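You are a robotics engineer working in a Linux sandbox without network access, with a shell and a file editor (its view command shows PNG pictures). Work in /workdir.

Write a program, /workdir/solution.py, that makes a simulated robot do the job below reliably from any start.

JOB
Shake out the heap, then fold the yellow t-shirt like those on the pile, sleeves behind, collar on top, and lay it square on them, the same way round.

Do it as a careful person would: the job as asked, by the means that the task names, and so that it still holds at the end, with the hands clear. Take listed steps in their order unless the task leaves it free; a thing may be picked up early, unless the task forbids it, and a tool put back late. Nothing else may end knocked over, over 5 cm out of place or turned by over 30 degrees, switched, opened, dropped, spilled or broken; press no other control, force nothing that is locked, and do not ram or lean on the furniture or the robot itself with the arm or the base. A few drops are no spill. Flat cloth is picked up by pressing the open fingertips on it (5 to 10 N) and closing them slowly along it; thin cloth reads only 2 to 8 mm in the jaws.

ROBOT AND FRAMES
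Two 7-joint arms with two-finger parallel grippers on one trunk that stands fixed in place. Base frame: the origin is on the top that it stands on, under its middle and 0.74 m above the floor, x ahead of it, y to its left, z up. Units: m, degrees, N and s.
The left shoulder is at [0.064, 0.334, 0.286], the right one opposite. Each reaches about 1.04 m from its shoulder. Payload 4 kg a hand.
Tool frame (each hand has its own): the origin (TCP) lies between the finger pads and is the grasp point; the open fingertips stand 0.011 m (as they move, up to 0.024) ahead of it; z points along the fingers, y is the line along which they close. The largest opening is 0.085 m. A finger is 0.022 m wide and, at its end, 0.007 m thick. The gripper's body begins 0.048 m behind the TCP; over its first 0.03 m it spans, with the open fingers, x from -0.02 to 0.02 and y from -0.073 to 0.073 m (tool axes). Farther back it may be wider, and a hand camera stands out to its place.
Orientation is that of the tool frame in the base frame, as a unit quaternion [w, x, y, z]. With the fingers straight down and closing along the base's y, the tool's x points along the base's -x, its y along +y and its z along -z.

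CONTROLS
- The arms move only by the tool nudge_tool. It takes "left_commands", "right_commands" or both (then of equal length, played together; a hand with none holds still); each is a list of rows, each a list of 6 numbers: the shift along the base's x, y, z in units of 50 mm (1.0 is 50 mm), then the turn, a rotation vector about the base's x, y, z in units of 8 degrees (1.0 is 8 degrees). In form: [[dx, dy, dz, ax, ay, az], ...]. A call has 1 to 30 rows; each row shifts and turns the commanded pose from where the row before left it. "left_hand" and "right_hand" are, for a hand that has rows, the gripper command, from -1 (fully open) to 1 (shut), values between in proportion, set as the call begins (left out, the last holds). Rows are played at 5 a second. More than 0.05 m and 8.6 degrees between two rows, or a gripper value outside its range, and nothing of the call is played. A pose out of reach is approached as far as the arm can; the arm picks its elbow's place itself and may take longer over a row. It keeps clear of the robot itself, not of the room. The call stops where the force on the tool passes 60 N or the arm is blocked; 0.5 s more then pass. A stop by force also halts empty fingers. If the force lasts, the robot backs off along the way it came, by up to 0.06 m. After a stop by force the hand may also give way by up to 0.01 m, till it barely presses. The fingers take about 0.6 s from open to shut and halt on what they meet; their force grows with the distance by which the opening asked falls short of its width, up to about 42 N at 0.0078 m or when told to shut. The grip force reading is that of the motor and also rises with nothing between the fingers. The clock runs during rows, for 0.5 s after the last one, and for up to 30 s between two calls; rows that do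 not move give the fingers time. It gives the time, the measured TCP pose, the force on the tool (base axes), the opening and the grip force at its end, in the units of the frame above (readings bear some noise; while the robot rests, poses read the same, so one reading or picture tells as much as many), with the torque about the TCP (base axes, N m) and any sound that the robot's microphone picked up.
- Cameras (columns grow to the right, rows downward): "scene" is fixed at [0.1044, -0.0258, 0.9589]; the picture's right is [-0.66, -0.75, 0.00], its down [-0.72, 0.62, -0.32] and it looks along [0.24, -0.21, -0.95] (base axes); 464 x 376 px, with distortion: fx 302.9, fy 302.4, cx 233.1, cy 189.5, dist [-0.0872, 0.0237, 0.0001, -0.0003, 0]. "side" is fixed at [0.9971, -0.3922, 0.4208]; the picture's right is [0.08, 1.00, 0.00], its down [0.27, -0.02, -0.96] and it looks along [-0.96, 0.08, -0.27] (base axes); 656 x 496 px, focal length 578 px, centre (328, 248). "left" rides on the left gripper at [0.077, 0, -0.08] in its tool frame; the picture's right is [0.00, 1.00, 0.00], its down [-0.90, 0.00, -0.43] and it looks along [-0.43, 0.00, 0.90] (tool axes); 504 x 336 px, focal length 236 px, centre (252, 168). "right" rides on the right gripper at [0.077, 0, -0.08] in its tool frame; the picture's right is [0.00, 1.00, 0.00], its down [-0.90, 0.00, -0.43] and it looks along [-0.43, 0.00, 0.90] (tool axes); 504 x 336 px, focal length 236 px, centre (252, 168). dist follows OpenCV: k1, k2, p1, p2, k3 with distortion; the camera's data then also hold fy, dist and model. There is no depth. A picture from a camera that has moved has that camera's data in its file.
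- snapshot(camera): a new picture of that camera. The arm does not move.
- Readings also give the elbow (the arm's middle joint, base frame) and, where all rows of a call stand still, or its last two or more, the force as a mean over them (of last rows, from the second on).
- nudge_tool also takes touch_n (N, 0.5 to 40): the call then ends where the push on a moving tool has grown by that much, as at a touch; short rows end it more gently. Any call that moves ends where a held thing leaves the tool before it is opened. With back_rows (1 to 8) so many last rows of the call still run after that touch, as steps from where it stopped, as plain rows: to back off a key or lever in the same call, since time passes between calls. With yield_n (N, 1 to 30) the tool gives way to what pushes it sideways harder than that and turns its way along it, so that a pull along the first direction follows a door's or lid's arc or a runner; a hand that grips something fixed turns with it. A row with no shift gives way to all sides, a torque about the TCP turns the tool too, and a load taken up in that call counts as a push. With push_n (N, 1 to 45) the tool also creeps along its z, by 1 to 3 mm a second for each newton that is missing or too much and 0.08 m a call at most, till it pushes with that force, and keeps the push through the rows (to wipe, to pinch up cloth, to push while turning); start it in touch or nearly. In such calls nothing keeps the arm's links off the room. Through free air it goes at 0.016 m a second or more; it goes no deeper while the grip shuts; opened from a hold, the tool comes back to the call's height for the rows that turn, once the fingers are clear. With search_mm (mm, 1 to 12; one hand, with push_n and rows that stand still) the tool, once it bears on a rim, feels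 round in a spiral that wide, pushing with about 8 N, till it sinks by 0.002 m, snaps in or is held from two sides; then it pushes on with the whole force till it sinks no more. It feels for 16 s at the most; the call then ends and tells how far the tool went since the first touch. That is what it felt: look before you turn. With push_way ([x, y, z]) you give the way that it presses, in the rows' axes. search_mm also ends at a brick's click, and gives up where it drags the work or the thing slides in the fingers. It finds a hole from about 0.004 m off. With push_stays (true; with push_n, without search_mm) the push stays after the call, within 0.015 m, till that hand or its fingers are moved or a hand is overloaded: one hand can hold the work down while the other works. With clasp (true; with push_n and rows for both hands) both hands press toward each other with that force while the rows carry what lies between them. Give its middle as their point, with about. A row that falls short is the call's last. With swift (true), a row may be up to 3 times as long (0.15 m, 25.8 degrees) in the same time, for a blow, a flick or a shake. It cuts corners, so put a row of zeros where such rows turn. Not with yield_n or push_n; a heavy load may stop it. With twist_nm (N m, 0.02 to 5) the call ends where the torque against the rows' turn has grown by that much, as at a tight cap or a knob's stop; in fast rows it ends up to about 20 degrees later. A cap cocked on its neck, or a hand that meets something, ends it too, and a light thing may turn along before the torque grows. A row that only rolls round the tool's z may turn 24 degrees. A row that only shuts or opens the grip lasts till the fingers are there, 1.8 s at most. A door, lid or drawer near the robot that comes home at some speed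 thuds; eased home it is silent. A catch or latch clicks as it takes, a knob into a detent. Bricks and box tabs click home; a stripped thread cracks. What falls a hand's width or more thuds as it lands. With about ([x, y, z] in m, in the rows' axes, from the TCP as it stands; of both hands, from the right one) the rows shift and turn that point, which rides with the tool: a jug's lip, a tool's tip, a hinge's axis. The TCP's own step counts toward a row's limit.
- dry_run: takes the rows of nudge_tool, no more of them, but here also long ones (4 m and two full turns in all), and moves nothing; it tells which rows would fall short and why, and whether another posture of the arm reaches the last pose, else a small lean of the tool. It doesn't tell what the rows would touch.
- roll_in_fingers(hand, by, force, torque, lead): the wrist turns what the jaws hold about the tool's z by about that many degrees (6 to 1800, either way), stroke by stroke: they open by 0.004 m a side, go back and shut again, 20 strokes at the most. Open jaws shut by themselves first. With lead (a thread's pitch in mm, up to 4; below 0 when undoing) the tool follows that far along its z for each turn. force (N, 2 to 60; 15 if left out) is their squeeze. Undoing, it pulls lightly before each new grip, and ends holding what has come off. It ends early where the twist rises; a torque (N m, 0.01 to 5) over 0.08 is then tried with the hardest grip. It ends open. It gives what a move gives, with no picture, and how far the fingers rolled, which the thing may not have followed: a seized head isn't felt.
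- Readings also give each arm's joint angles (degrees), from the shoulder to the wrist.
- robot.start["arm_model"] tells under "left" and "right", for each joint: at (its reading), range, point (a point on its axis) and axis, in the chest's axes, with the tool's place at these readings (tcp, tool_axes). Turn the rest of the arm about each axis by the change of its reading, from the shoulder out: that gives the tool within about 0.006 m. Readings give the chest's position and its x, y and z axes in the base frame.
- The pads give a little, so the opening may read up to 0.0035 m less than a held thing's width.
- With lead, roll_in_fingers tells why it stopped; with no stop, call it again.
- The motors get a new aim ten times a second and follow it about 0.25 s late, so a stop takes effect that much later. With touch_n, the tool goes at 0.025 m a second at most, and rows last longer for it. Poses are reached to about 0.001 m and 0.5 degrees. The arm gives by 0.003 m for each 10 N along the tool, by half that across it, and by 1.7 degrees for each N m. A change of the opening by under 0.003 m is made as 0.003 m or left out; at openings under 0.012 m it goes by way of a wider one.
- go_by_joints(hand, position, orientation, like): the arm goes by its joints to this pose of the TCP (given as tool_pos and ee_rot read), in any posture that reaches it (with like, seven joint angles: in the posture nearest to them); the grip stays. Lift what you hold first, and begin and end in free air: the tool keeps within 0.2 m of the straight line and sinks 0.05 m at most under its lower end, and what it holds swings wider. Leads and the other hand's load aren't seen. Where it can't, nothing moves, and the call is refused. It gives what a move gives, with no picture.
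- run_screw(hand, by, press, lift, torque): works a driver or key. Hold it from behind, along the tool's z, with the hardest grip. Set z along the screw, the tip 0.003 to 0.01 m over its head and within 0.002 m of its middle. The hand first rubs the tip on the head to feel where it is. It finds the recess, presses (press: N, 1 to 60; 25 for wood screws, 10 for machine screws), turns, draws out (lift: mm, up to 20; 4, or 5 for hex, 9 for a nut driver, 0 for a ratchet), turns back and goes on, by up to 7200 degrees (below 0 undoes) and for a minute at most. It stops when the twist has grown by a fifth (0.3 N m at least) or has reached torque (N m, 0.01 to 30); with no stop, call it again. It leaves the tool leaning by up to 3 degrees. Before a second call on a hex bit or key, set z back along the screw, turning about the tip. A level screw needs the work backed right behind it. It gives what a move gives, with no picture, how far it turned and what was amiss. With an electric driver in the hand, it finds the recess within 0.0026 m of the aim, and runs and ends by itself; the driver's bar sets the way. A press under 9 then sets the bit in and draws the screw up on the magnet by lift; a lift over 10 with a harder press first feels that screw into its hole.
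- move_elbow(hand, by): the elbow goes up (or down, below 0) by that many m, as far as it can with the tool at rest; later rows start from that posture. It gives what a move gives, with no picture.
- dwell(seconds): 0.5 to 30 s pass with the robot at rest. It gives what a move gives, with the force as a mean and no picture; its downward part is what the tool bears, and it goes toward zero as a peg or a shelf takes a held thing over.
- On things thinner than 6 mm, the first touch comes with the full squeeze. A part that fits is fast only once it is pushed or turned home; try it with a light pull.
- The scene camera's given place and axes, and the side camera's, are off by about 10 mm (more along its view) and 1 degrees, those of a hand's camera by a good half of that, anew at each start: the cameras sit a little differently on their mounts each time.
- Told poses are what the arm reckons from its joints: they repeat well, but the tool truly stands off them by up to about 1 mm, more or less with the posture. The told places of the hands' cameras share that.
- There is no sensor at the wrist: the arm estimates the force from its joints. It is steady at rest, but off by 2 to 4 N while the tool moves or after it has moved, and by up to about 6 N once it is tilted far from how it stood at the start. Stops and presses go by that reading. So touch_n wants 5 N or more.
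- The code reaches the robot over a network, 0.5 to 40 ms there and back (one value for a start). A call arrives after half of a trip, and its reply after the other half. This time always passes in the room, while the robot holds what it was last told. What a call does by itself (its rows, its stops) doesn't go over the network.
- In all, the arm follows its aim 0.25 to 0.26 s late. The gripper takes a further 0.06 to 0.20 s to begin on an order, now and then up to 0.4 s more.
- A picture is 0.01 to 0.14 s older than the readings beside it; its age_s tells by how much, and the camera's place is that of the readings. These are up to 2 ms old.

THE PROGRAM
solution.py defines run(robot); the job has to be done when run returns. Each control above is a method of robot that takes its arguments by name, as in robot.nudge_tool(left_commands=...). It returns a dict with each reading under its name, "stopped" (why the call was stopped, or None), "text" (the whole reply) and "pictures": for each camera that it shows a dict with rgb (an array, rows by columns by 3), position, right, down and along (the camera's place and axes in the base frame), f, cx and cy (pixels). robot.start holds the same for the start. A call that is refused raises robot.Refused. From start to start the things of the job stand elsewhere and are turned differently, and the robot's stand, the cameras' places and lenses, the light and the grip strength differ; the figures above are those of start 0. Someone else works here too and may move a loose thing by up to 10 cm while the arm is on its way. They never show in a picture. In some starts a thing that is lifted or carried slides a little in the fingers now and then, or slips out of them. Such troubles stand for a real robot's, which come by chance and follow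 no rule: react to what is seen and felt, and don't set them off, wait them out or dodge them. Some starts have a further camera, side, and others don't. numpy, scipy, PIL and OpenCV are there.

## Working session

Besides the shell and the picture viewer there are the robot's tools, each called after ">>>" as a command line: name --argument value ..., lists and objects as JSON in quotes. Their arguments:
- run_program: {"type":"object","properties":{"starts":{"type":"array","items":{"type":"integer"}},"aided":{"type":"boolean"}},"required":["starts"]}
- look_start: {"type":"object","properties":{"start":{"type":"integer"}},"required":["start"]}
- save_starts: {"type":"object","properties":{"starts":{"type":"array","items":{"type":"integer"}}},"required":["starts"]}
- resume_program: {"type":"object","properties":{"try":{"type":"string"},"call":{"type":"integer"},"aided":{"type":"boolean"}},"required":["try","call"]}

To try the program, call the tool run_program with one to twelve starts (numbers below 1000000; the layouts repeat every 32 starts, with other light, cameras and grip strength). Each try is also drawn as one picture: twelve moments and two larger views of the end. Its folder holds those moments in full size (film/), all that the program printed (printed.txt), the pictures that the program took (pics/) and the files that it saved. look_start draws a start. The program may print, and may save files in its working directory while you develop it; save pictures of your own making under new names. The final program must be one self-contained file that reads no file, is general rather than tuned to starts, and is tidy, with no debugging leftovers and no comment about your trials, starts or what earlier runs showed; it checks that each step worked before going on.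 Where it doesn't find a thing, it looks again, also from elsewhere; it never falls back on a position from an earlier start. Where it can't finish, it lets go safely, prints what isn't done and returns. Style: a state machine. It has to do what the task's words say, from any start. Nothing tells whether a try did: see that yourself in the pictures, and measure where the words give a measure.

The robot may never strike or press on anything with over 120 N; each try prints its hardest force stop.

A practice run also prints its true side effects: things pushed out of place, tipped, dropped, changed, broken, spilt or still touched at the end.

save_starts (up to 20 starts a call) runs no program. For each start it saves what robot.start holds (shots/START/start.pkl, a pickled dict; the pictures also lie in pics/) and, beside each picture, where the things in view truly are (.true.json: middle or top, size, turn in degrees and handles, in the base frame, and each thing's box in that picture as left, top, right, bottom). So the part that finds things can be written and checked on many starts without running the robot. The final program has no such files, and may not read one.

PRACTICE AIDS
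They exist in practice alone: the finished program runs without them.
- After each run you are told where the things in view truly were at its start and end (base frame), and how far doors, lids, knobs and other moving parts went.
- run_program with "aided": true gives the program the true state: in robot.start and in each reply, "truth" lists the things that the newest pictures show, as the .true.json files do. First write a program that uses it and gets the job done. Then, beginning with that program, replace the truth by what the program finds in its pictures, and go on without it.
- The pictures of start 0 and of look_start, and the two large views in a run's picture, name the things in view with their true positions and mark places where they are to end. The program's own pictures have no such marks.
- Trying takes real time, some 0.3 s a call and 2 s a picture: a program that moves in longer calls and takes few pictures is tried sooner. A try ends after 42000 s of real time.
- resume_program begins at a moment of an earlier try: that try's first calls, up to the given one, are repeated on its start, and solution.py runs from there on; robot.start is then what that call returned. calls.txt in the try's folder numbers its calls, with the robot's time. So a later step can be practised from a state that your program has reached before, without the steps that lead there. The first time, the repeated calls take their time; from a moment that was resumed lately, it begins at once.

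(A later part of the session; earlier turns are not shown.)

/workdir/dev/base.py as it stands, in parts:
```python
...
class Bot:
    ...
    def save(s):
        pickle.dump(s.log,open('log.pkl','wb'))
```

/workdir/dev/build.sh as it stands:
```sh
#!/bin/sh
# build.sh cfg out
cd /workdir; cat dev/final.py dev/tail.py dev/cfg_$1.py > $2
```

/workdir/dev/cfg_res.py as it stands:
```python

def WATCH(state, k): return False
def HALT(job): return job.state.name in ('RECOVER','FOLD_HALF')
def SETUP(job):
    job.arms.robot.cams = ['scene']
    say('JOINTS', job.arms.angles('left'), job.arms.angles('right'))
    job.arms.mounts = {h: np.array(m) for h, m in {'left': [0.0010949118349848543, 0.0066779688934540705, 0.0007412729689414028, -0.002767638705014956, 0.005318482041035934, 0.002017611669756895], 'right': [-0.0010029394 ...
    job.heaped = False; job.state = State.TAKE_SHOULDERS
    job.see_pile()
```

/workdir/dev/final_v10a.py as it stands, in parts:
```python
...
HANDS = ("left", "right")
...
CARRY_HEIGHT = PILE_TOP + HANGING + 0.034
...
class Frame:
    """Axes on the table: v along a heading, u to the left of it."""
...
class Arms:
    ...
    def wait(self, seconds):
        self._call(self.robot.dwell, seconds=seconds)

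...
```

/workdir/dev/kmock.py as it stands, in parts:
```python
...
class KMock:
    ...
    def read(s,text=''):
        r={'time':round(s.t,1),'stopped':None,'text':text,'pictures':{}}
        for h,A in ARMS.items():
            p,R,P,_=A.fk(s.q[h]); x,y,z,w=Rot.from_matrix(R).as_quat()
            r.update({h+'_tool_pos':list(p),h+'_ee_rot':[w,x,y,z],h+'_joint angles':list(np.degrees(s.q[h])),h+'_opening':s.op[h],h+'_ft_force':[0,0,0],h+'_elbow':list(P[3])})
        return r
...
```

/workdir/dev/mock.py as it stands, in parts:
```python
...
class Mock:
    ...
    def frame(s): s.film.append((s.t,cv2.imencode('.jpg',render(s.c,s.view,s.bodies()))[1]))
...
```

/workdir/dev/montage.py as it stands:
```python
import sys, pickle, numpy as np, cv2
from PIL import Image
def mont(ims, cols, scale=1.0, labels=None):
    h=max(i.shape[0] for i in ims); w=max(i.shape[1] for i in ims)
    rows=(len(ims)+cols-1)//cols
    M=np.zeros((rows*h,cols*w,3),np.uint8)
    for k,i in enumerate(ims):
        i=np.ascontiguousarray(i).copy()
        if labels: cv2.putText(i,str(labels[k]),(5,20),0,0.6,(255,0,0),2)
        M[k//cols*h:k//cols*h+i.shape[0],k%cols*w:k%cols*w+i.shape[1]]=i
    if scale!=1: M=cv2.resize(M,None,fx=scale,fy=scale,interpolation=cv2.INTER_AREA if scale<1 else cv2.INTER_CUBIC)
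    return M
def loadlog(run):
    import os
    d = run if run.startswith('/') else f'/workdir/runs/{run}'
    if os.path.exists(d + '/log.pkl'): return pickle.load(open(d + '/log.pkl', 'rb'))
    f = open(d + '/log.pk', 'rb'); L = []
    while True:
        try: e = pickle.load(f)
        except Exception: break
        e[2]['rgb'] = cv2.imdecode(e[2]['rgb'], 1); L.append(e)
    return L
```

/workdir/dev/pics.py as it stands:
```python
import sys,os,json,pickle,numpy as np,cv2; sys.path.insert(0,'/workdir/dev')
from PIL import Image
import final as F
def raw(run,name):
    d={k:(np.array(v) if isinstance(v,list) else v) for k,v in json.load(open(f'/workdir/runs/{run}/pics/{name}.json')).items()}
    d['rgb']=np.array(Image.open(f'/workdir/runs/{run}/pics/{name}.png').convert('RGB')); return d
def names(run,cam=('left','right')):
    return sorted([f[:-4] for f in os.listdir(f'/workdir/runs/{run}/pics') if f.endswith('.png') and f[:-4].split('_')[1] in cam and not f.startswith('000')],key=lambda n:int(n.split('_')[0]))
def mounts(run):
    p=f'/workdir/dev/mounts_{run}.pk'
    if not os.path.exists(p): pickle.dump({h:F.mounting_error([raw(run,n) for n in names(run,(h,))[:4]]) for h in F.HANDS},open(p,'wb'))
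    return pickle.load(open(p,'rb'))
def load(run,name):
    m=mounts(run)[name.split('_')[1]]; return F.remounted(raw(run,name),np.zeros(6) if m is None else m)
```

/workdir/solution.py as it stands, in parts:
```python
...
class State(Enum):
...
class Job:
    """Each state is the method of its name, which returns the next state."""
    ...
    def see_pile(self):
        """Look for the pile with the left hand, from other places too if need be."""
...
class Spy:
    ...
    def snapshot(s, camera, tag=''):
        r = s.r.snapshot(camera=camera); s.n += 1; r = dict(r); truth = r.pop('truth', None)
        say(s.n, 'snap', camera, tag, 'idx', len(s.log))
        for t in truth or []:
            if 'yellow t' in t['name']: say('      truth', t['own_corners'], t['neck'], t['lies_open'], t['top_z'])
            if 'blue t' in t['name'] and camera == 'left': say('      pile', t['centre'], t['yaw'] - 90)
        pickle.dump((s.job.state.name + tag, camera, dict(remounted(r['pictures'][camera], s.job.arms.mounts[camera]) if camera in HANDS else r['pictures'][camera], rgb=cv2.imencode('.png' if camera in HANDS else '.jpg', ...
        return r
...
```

View /workdir/view/a.png

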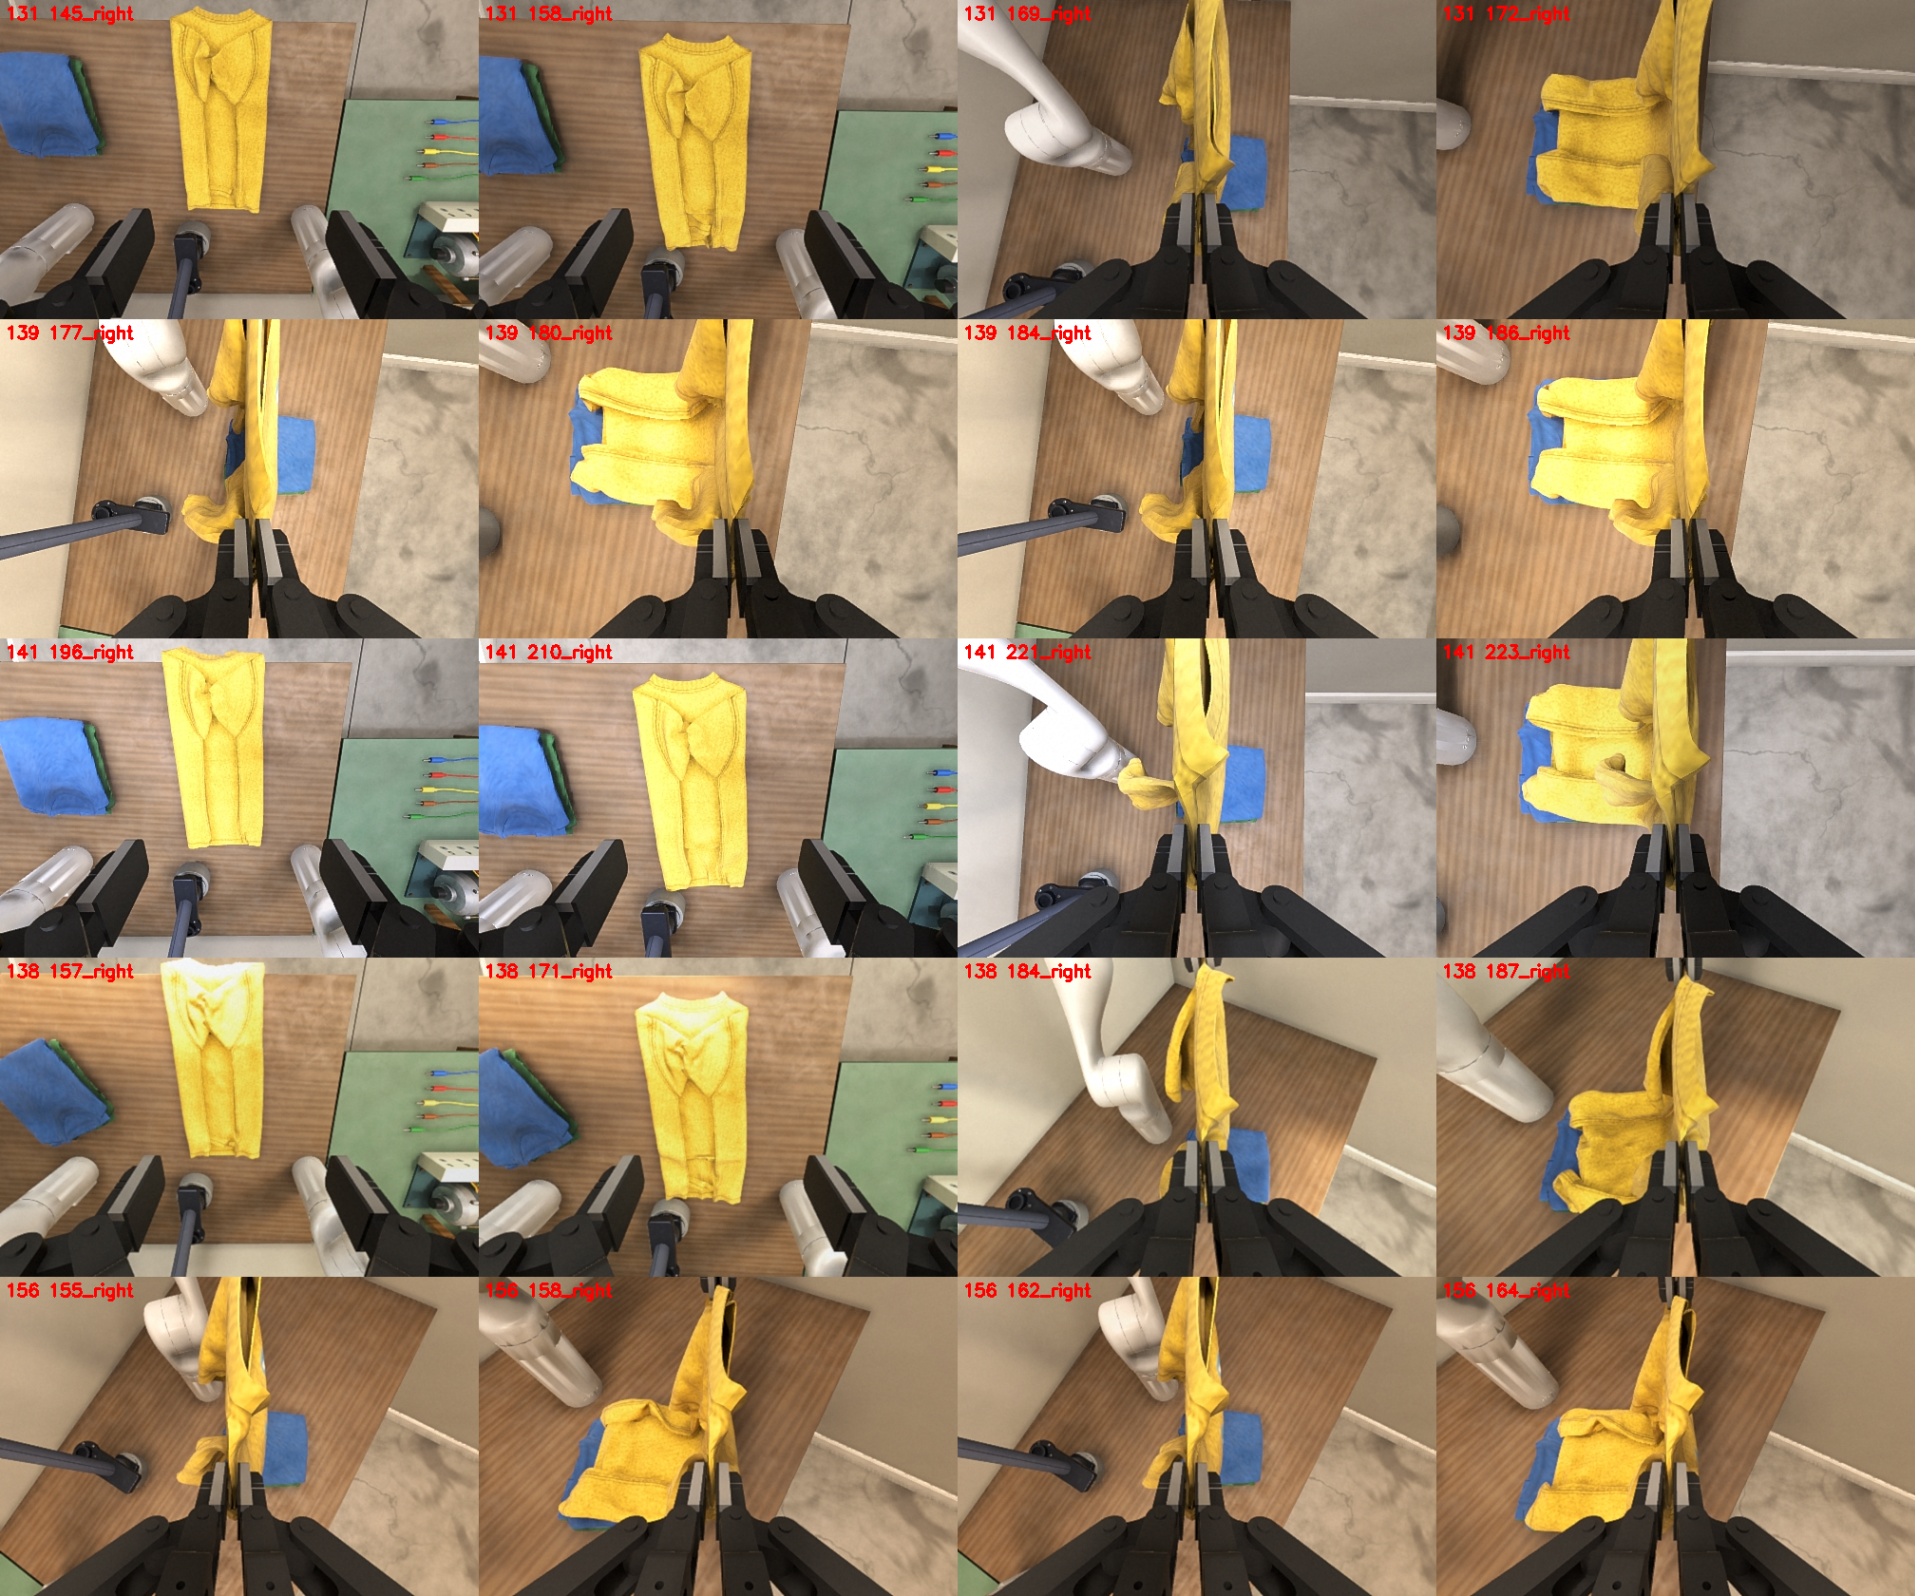

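```bash
cd /workdir/dev; cat > mklift.py <<'EOF'
"""mklift.py RUN [extra python file] -> solution.py resuming at TAKE_SHOULDERS with pictures at each carry row"""
import sys,subprocess
from pics import mounts
run=sys.argv[1]; extra=open(sys.argv[2]).read() if len(sys.argv)>2 else ''
M={h:m.tolist() for h,m in mounts(run).items()}
open('/workdir/dev/cfg_res.py','w').write(f'''
def WATCH(state, k): return False
def HALT(job): return job.state.name in ('RECOVER',)
STEPWISE = False
_carry = Job.carry
def carry(s, frame, way, step=0.045):
    for part in ([[row] for row in way] if STEPWISE else [way]):
        _carry(s, frame, part, step)
        for c in ('scene', 'right', 'left'): s.arms.robot.snapshot(c, 'w')
Job.carry = carry
def SETUP(job):
    job.arms.robot.cams = ['scene']
    job.arms.mounts = {{h: np.array(m) for h, m in {M}.items()}}
    job.heaped = False; job.state = State.TAKE_SHOULDERS
    job.see_pile()
{extra}
''')
subprocess.run('sh /workdir/dev/build.sh res solution.py',shell=True)
EOF
echo "STEPWISE = True" > x.py; python3 mklift.py 029_start128 x.py
```

```text
(no output)
```

>>> resume_program --try "029_start128" --call 134

```text
start 128: the program ran to its end; ended at 281 s after 111 calls; force stops 0; side effects: none; picture: runs/036_start128/film.png
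truly, at the start (base frame, m): yellow t-shirt middle [0.324, -0.142, 0.035], its own corners (two of the hem, then the upper outer ends) [[0.243, -0.138, 0.002], [0.319, -0.119, 0.001], [0.341, -0.24, 0.001], [0.263, -0.069, 0.003]], the middle of its top edge [0.415, -0.195, 0.002], 17% lying open; blue plug middle [0.345, -0.614, 0.006], turned 90.0 degrees; red plug middle [0.307, -0.626, 0.006], turned 90.0 degrees; yellow plug middle [0.269, -0.614, 0.006], turned 90.0 degrees; brown plug middle [0.231, -0.626, 0.006], turned 90.0 degrees; green plug middle [0.193, -0.602, 0.006], turned 90.0 degrees
truly, at the end (base frame, m): yellow t-shirt middle [0.382, 0.316, 0.056], its own corners (two of the hem, then the upper outer ends) [[0.297, 0.31, 0.049], [0.297, 0.353, 0.049], [0.364, 0.385, 0.052], [0.341, 0.261, 0.052]], the middle of its top edge [0.261, 0.309, 0.043], 28% lying open; folded blue t-shirt middle [0.375, 0.314, 0.031], turned 90.0 degrees; folded green t-shirt middle [0.367, 0.311, 0.01], turned 87.0 degrees
The shirt lies folded on the pile.
```

```bash
cd /workdir/dev; grep -A2 " joints " ../runs/036_start128/log.txt | cut -c1-130 | head -12; cat > wv.py <<'EOF'
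"""wv.py run cam cols [from to] [crop]: watch pictures of a camera"""
from montage import *
L=[e for e in loadlog(sys.argv[1]) if e[1]==sys.argv[2]]
if len(sys.argv)>5: L=L[int(sys.argv[4]):int(sys.argv[5])]
Image.fromarray(mont([e[2]['rgb'] for e in L],int(sys.argv[3]),float(sys.argv[6]) if len(sys.argv)>6 else 0.95,[f'{i} {e[0][:9]}' for i,e in enumerate(L)])).save('/workdir/view/a.png')
EOF
python3 wv.py 036_start128 right 4 0 24 0.9; cp ../view/a.png ../view/b.png; python3 wv.py 036_start128 scene 4 0 24 1
```

```text
3 TAKE_SHOULDERS joints 0  t 210.3 real 7 stop None
      l [0.355, 0.314, 0.336] [0, 11, 0] 0.0853 [-0.5, -2.2, -0.5] [-2, -11, -5, 107, 0, 73, -3] e [-0.02, 0.33, 0.7]
      r [0.38, -0.13, 0.37] [0, 7, 0] 0.0853 [0.0, -0.5, 0.1] [171, -4, 136, 88, 7, 83, -36] e [0.09, -0.32, 0.71]
4 TAKE_SHOULDERS joints 0  t 214.4 real 11 stop None
      l [0.355, 0.314, 0.336] [0, 11, 0] 0.0853 [-0.3, -1.9, -0.2] [-2, -11, -5, 107, 0, 73, -3] e [-0.02, 0.33, 0.7]
      r [0.38, -0.13, 0.37] [0, 7, 0] 0.0853 [-1.0, 0.9, 0.6] [95, 6, 66, 88, -2, 84, -28] e [0.06, -0.28, 0.7]
5 TAKE_SHOULDERS joints 0  t 218.3 real 14 stop None
      l [0.355, 0.314, 0.336] [0, 11, 0] 0.0853 [-0.3, -2.1, -0.3] [-2, -11, -5, 107, 0, 73, -3] e [-0.02, 0.33, 0.7]
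      r [0.38, -0.13, 0.37] [0, 7, 0] 0.0853 [-1.3, 0.3, -0.9] [36, 4, 1, 87, 4, 84, -36] e [0.09, -0.32, 0.71]
```

View /workdir/view/b.png

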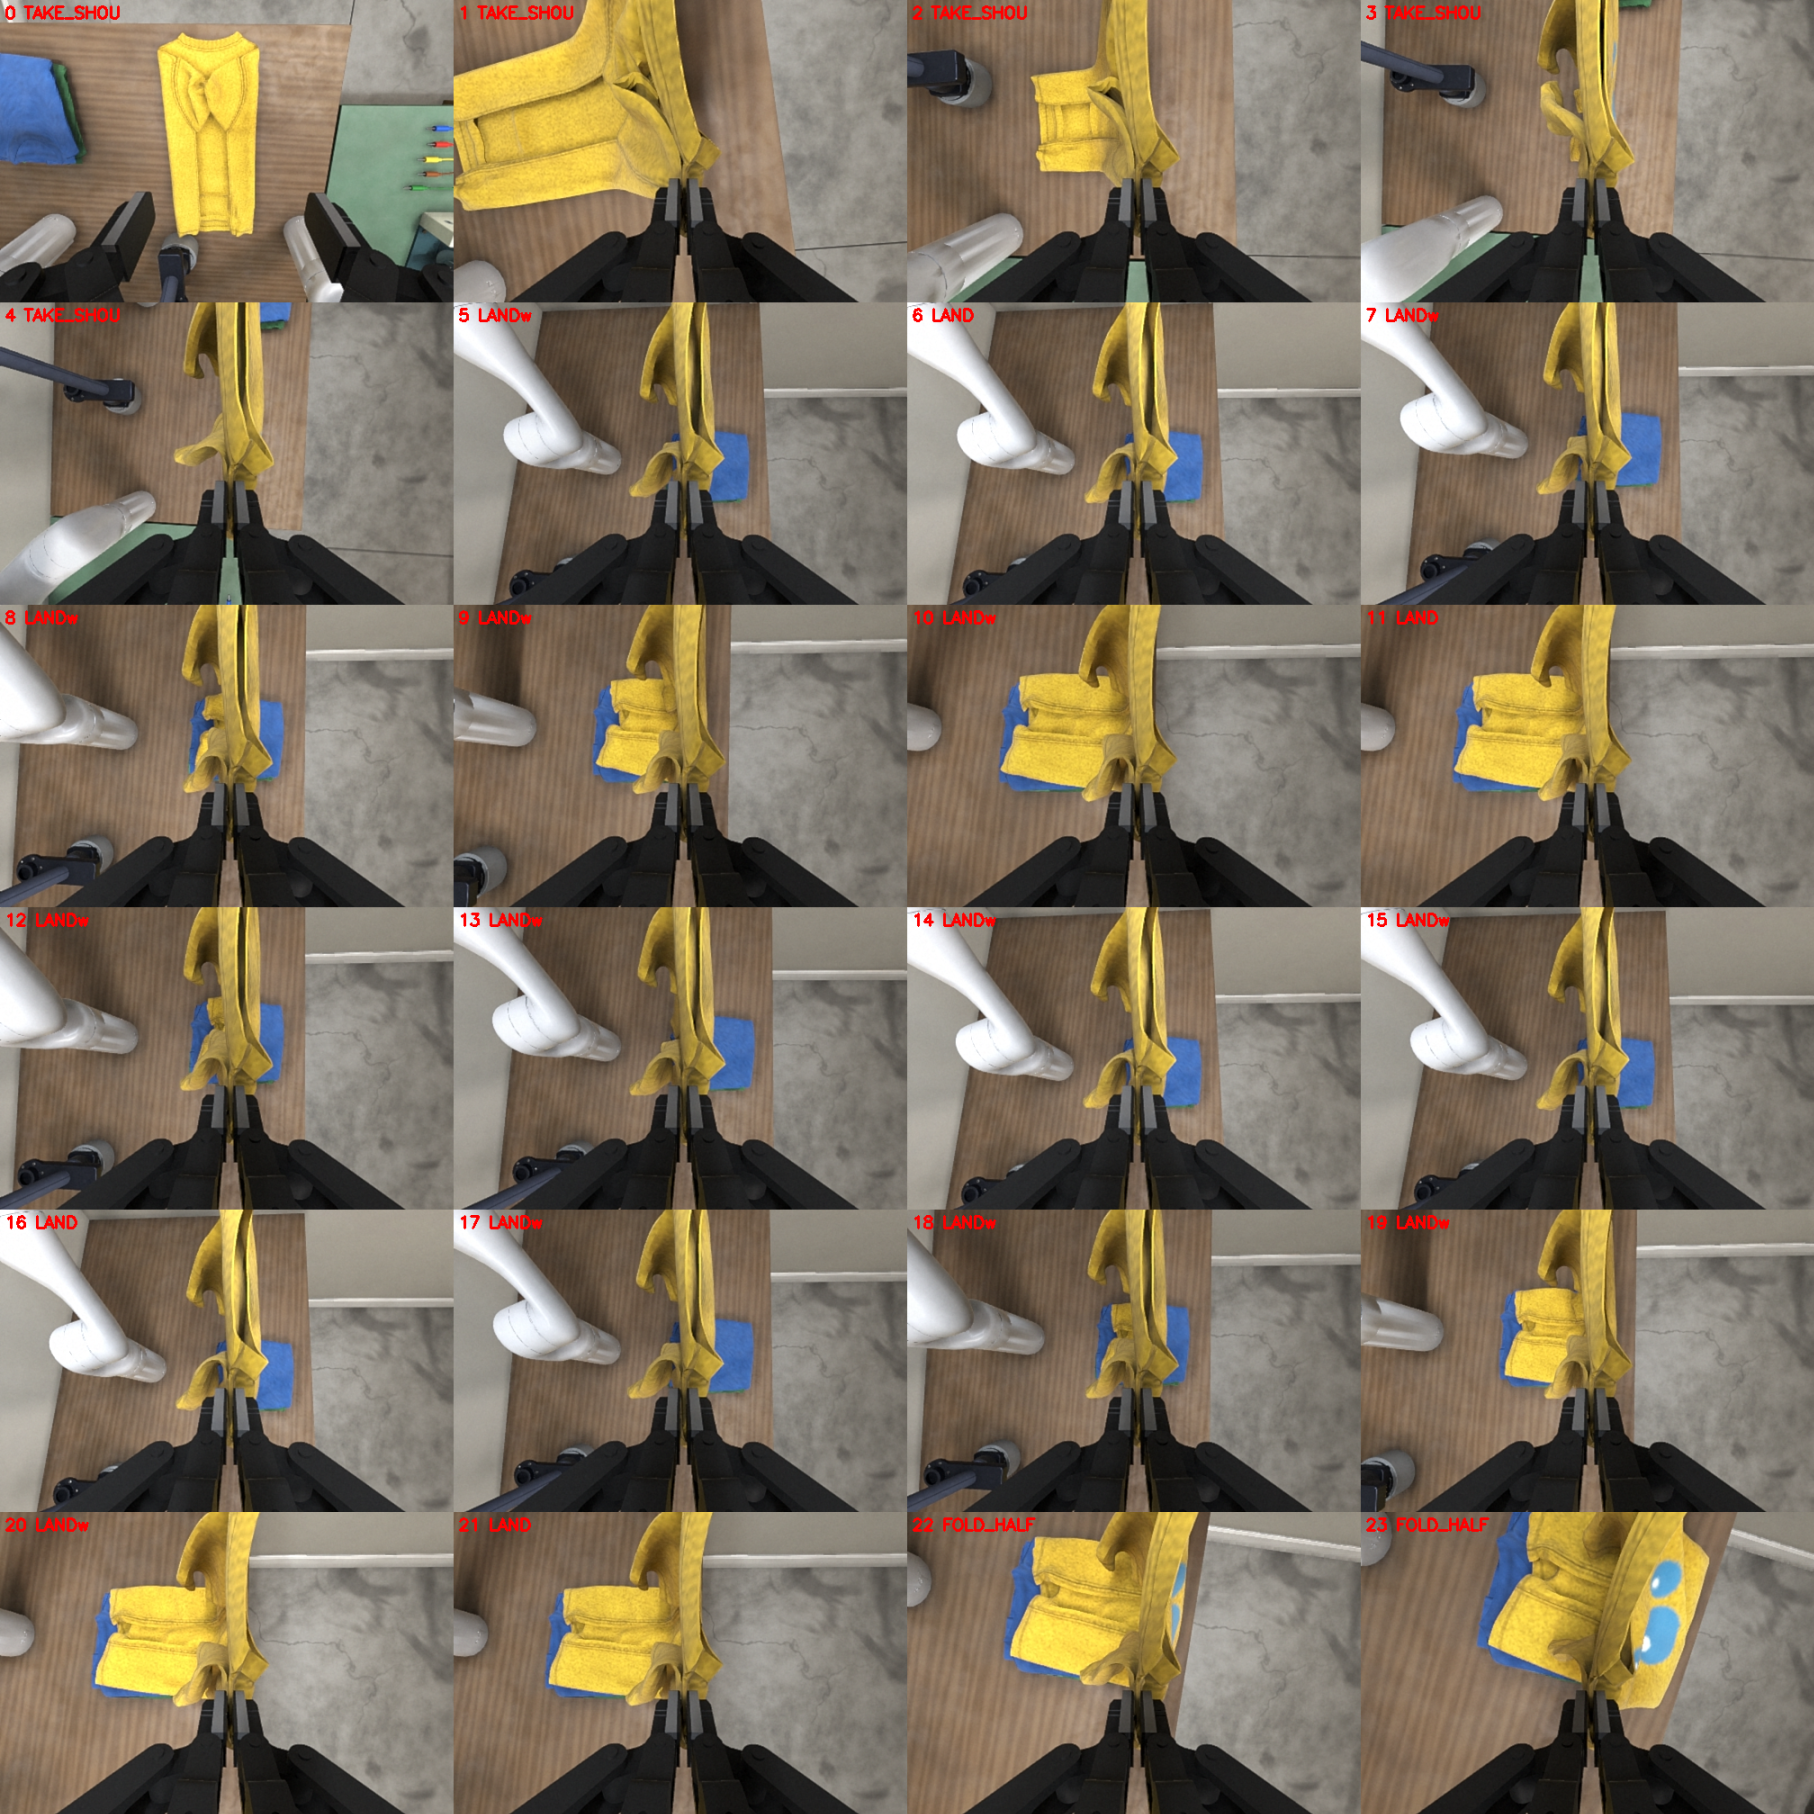

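View /workdir/view/a.png

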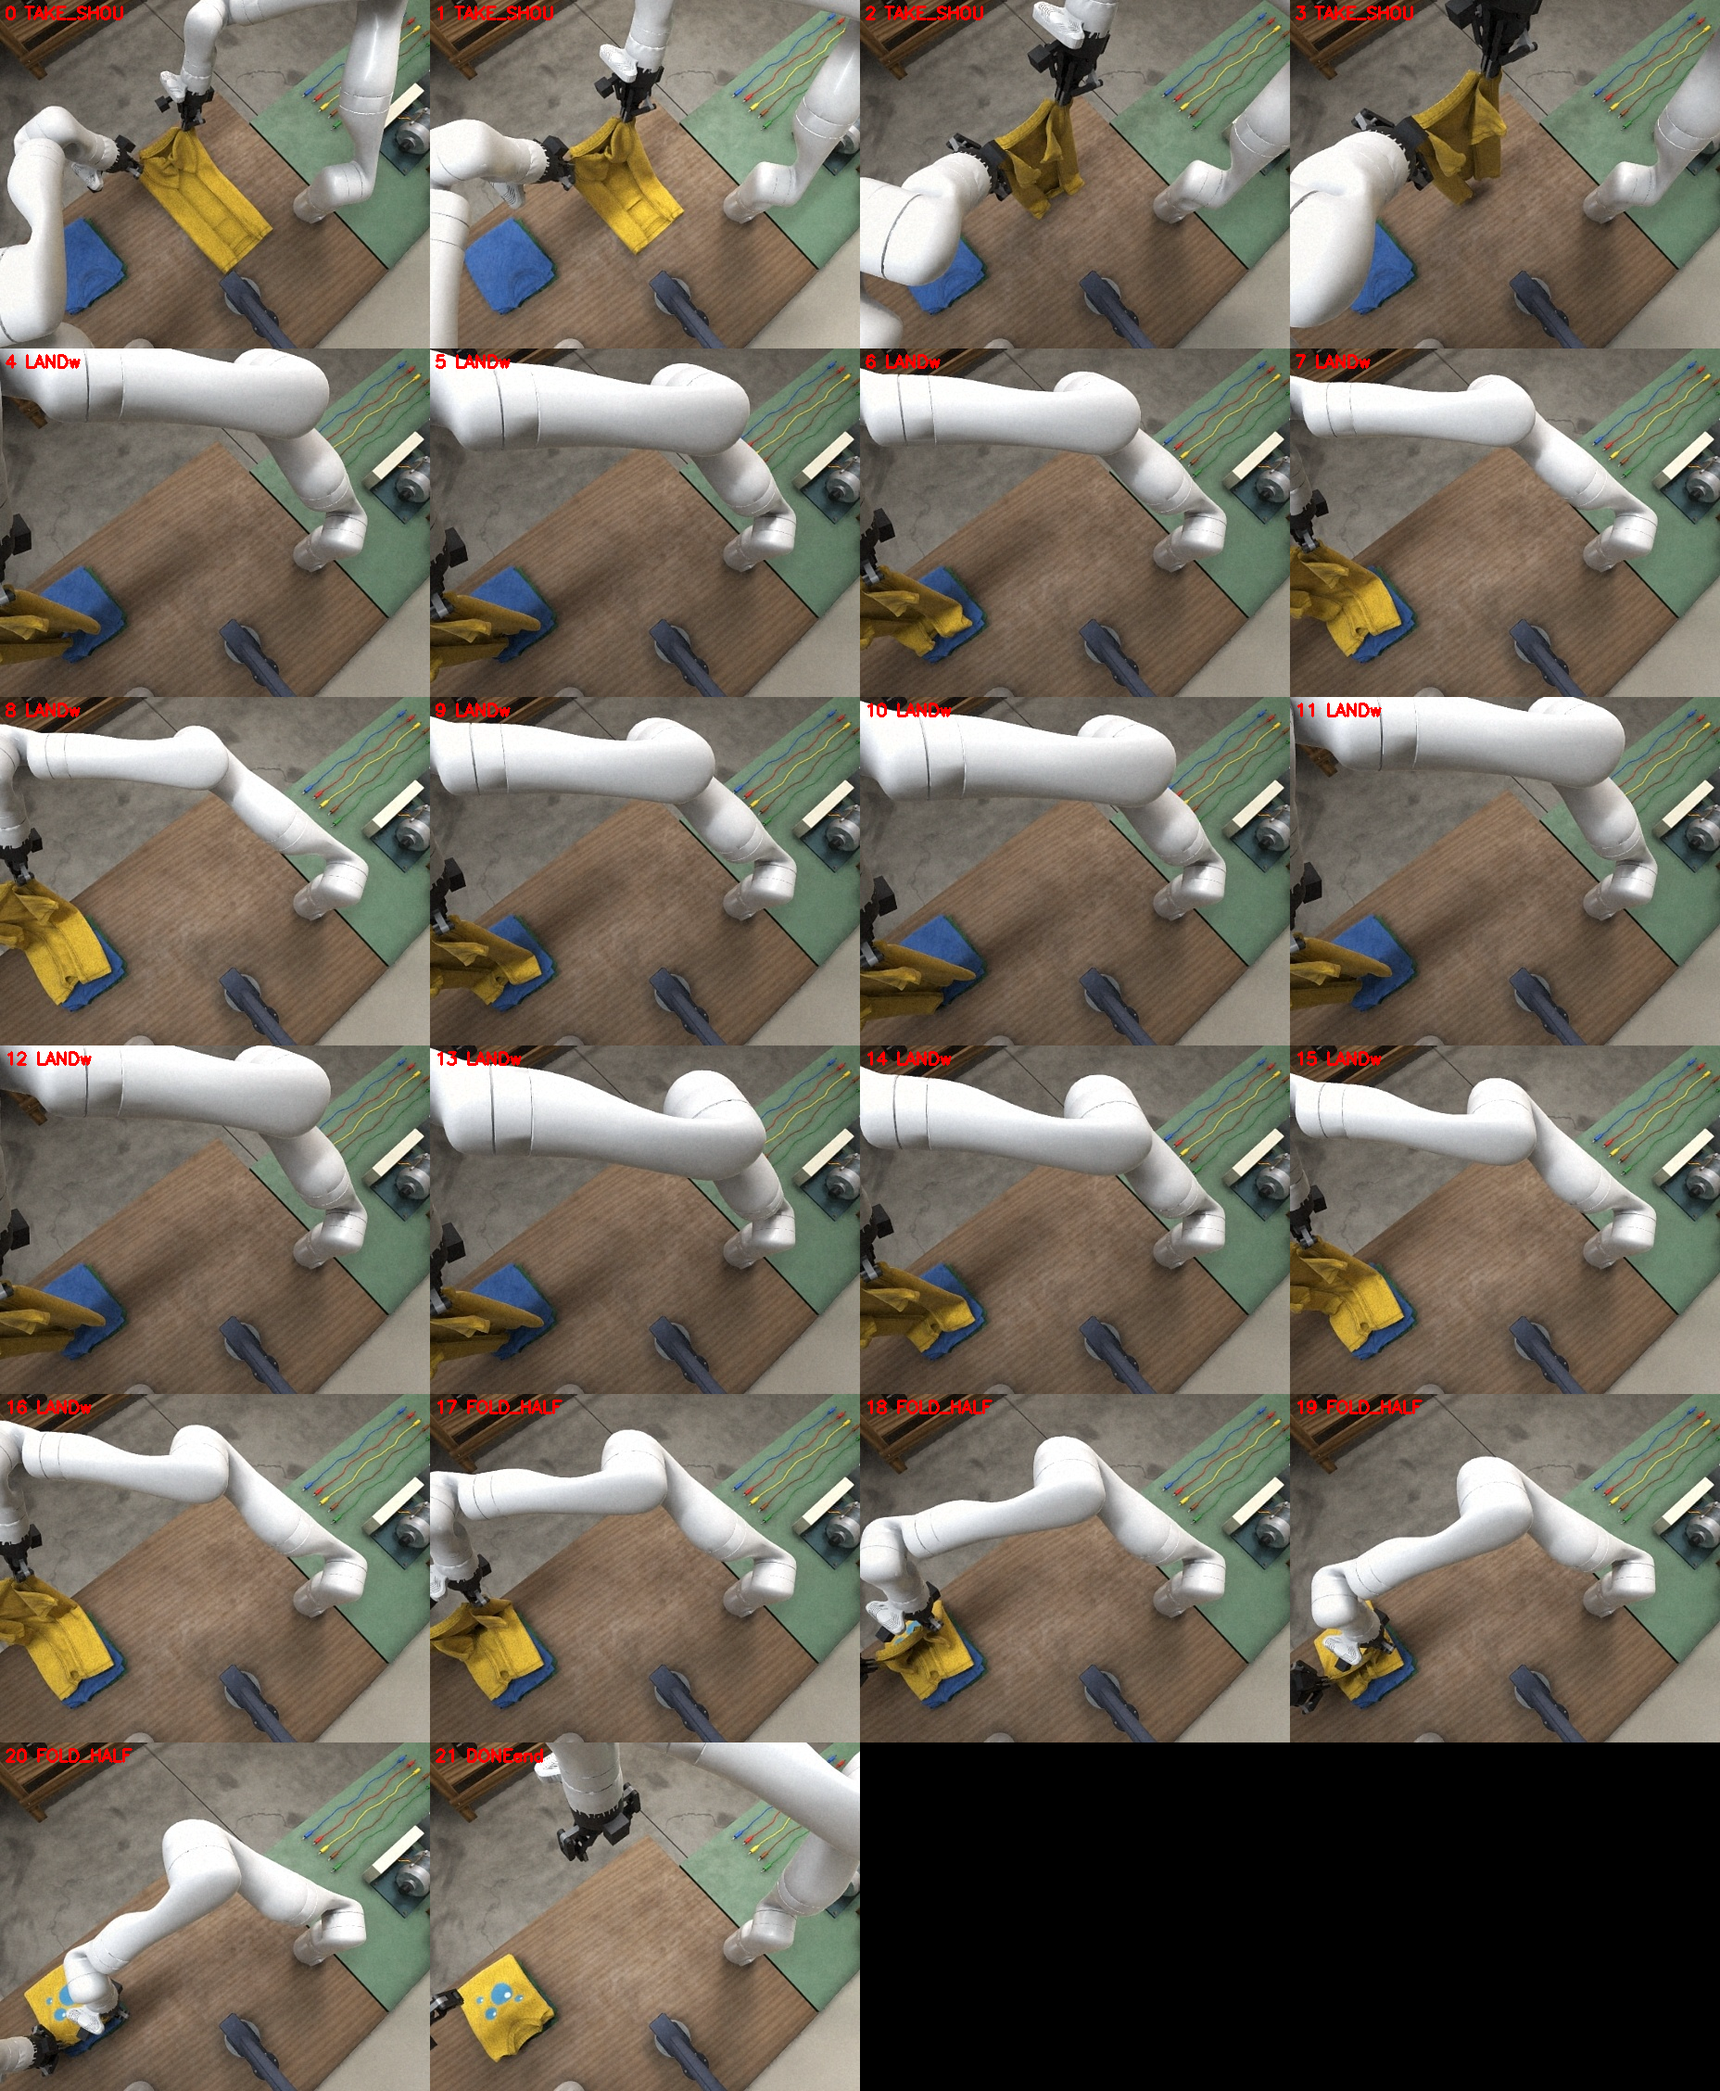

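```bash
cd /workdir/dev; cat > x.py <<'EOF'
TURN = {'right': -24, 'left': 0}; LEANV = {'right': 0, 'left': 0}
_bs = Job.by_shoulders
def bs(s, frame, way):
    P = _bs(s, frame, way)
    for h in HANDS:
        for p, row in zip(P[h], way):
            if row[2] > 0:
                p[3] = frame.heading + 90 + (TURN[h] if TURN[h] else p[3] - frame.heading - 90)
                p[4:] += LEANV[h] * frame.axes[1]
    return P
Job.by_shoulders = bs
def land(s):
    a = s.arms; f = Frame((0.38, -0.09), 0)
    for turn, lv in ((-24, 0), (-12, 0), (0, 0), (-24, 0), (-45, 0), (-24, 25), (0, 25), (0, 0)):
        TURN['right'] = turn; LEANV['right'] = lv
        _carry(s, f, [(0, CARRY_HEIGHT, 90)]); a.wait(0.5)
        for c in ('scene', 'right'): a.robot.snapshot(c, 'w')
    return State.RECOVER
Job.land = land
EOF
python3 mklift.py 029_start128 x.py
```

```text
(no output)
```

>>> resume_program --try "029_start128" --call 134

```text
start 128: the program ran to its end; ended at 251 s after 49 calls; force stops 0; side effects: tw tee is still touched; picture: runs/037_start128/film.png
truly, at the start (base frame, m): yellow t-shirt middle [0.324, -0.142, 0.035], its own corners (two of the hem, then the upper outer ends) [[0.243, -0.138, 0.002], [0.319, -0.119, 0.001], [0.341, -0.24, 0.001], [0.263, -0.069, 0.003]], the middle of its top edge [0.415, -0.195, 0.002], 17% lying open; blue plug middle [0.345, -0.614, 0.006], turned 90.0 degrees; red plug middle [0.307, -0.626, 0.006], turned 90.0 degrees; yellow plug middle [0.269, -0.614, 0.006], turned 90.0 degrees; brown plug middle [0.231, -0.626, 0.006], turned 90.0 degrees; green plug middle [0.193, -0.602, 0.006], turned 90.0 degrees
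truly, at the end (base frame, m): yellow t-shirt middle [0.376, -0.087, 0.326], its own corners (two of the hem, then the upper outer ends) [[0.356, -0.112, 0.08], [0.343, -0.042, 0.073], [0.358, -0.075, 0.411], [0.317, -0.108, 0.43]], the middle of its top edge [0.384, -0.092, 0.534], 8% lying open
halted at RECOVER
```

```bash
cd /workdir/dev; cat > wv2.py <<'EOF'
"""wv2.py run : scene crops and right pictures side by side"""
from montage import *
L=loadlog(sys.argv[1]); ims=[];lab=[]
for i,e in enumerate(L):
    if e[0].endswith('w') and e[1]=='scene':
        r=[x for x in L[i:i+3] if x[1]=='right'][0]
        ims+=[cv2.resize(e[2]['rgb'][20:260,60:340],None,fx=1.4,fy=1.4,interpolation=cv2.INTER_CUBIC), r[2]['rgb'][:,56:448]]; lab+=[f'{len(ims)//2-1} {e[0][:9]}','']
Image.fromarray(mont(ims,4,1,lab)).save('/workdir/view/a.png')
EOF
python3 wv2.py 037_start128
```

```text
(no output)
```

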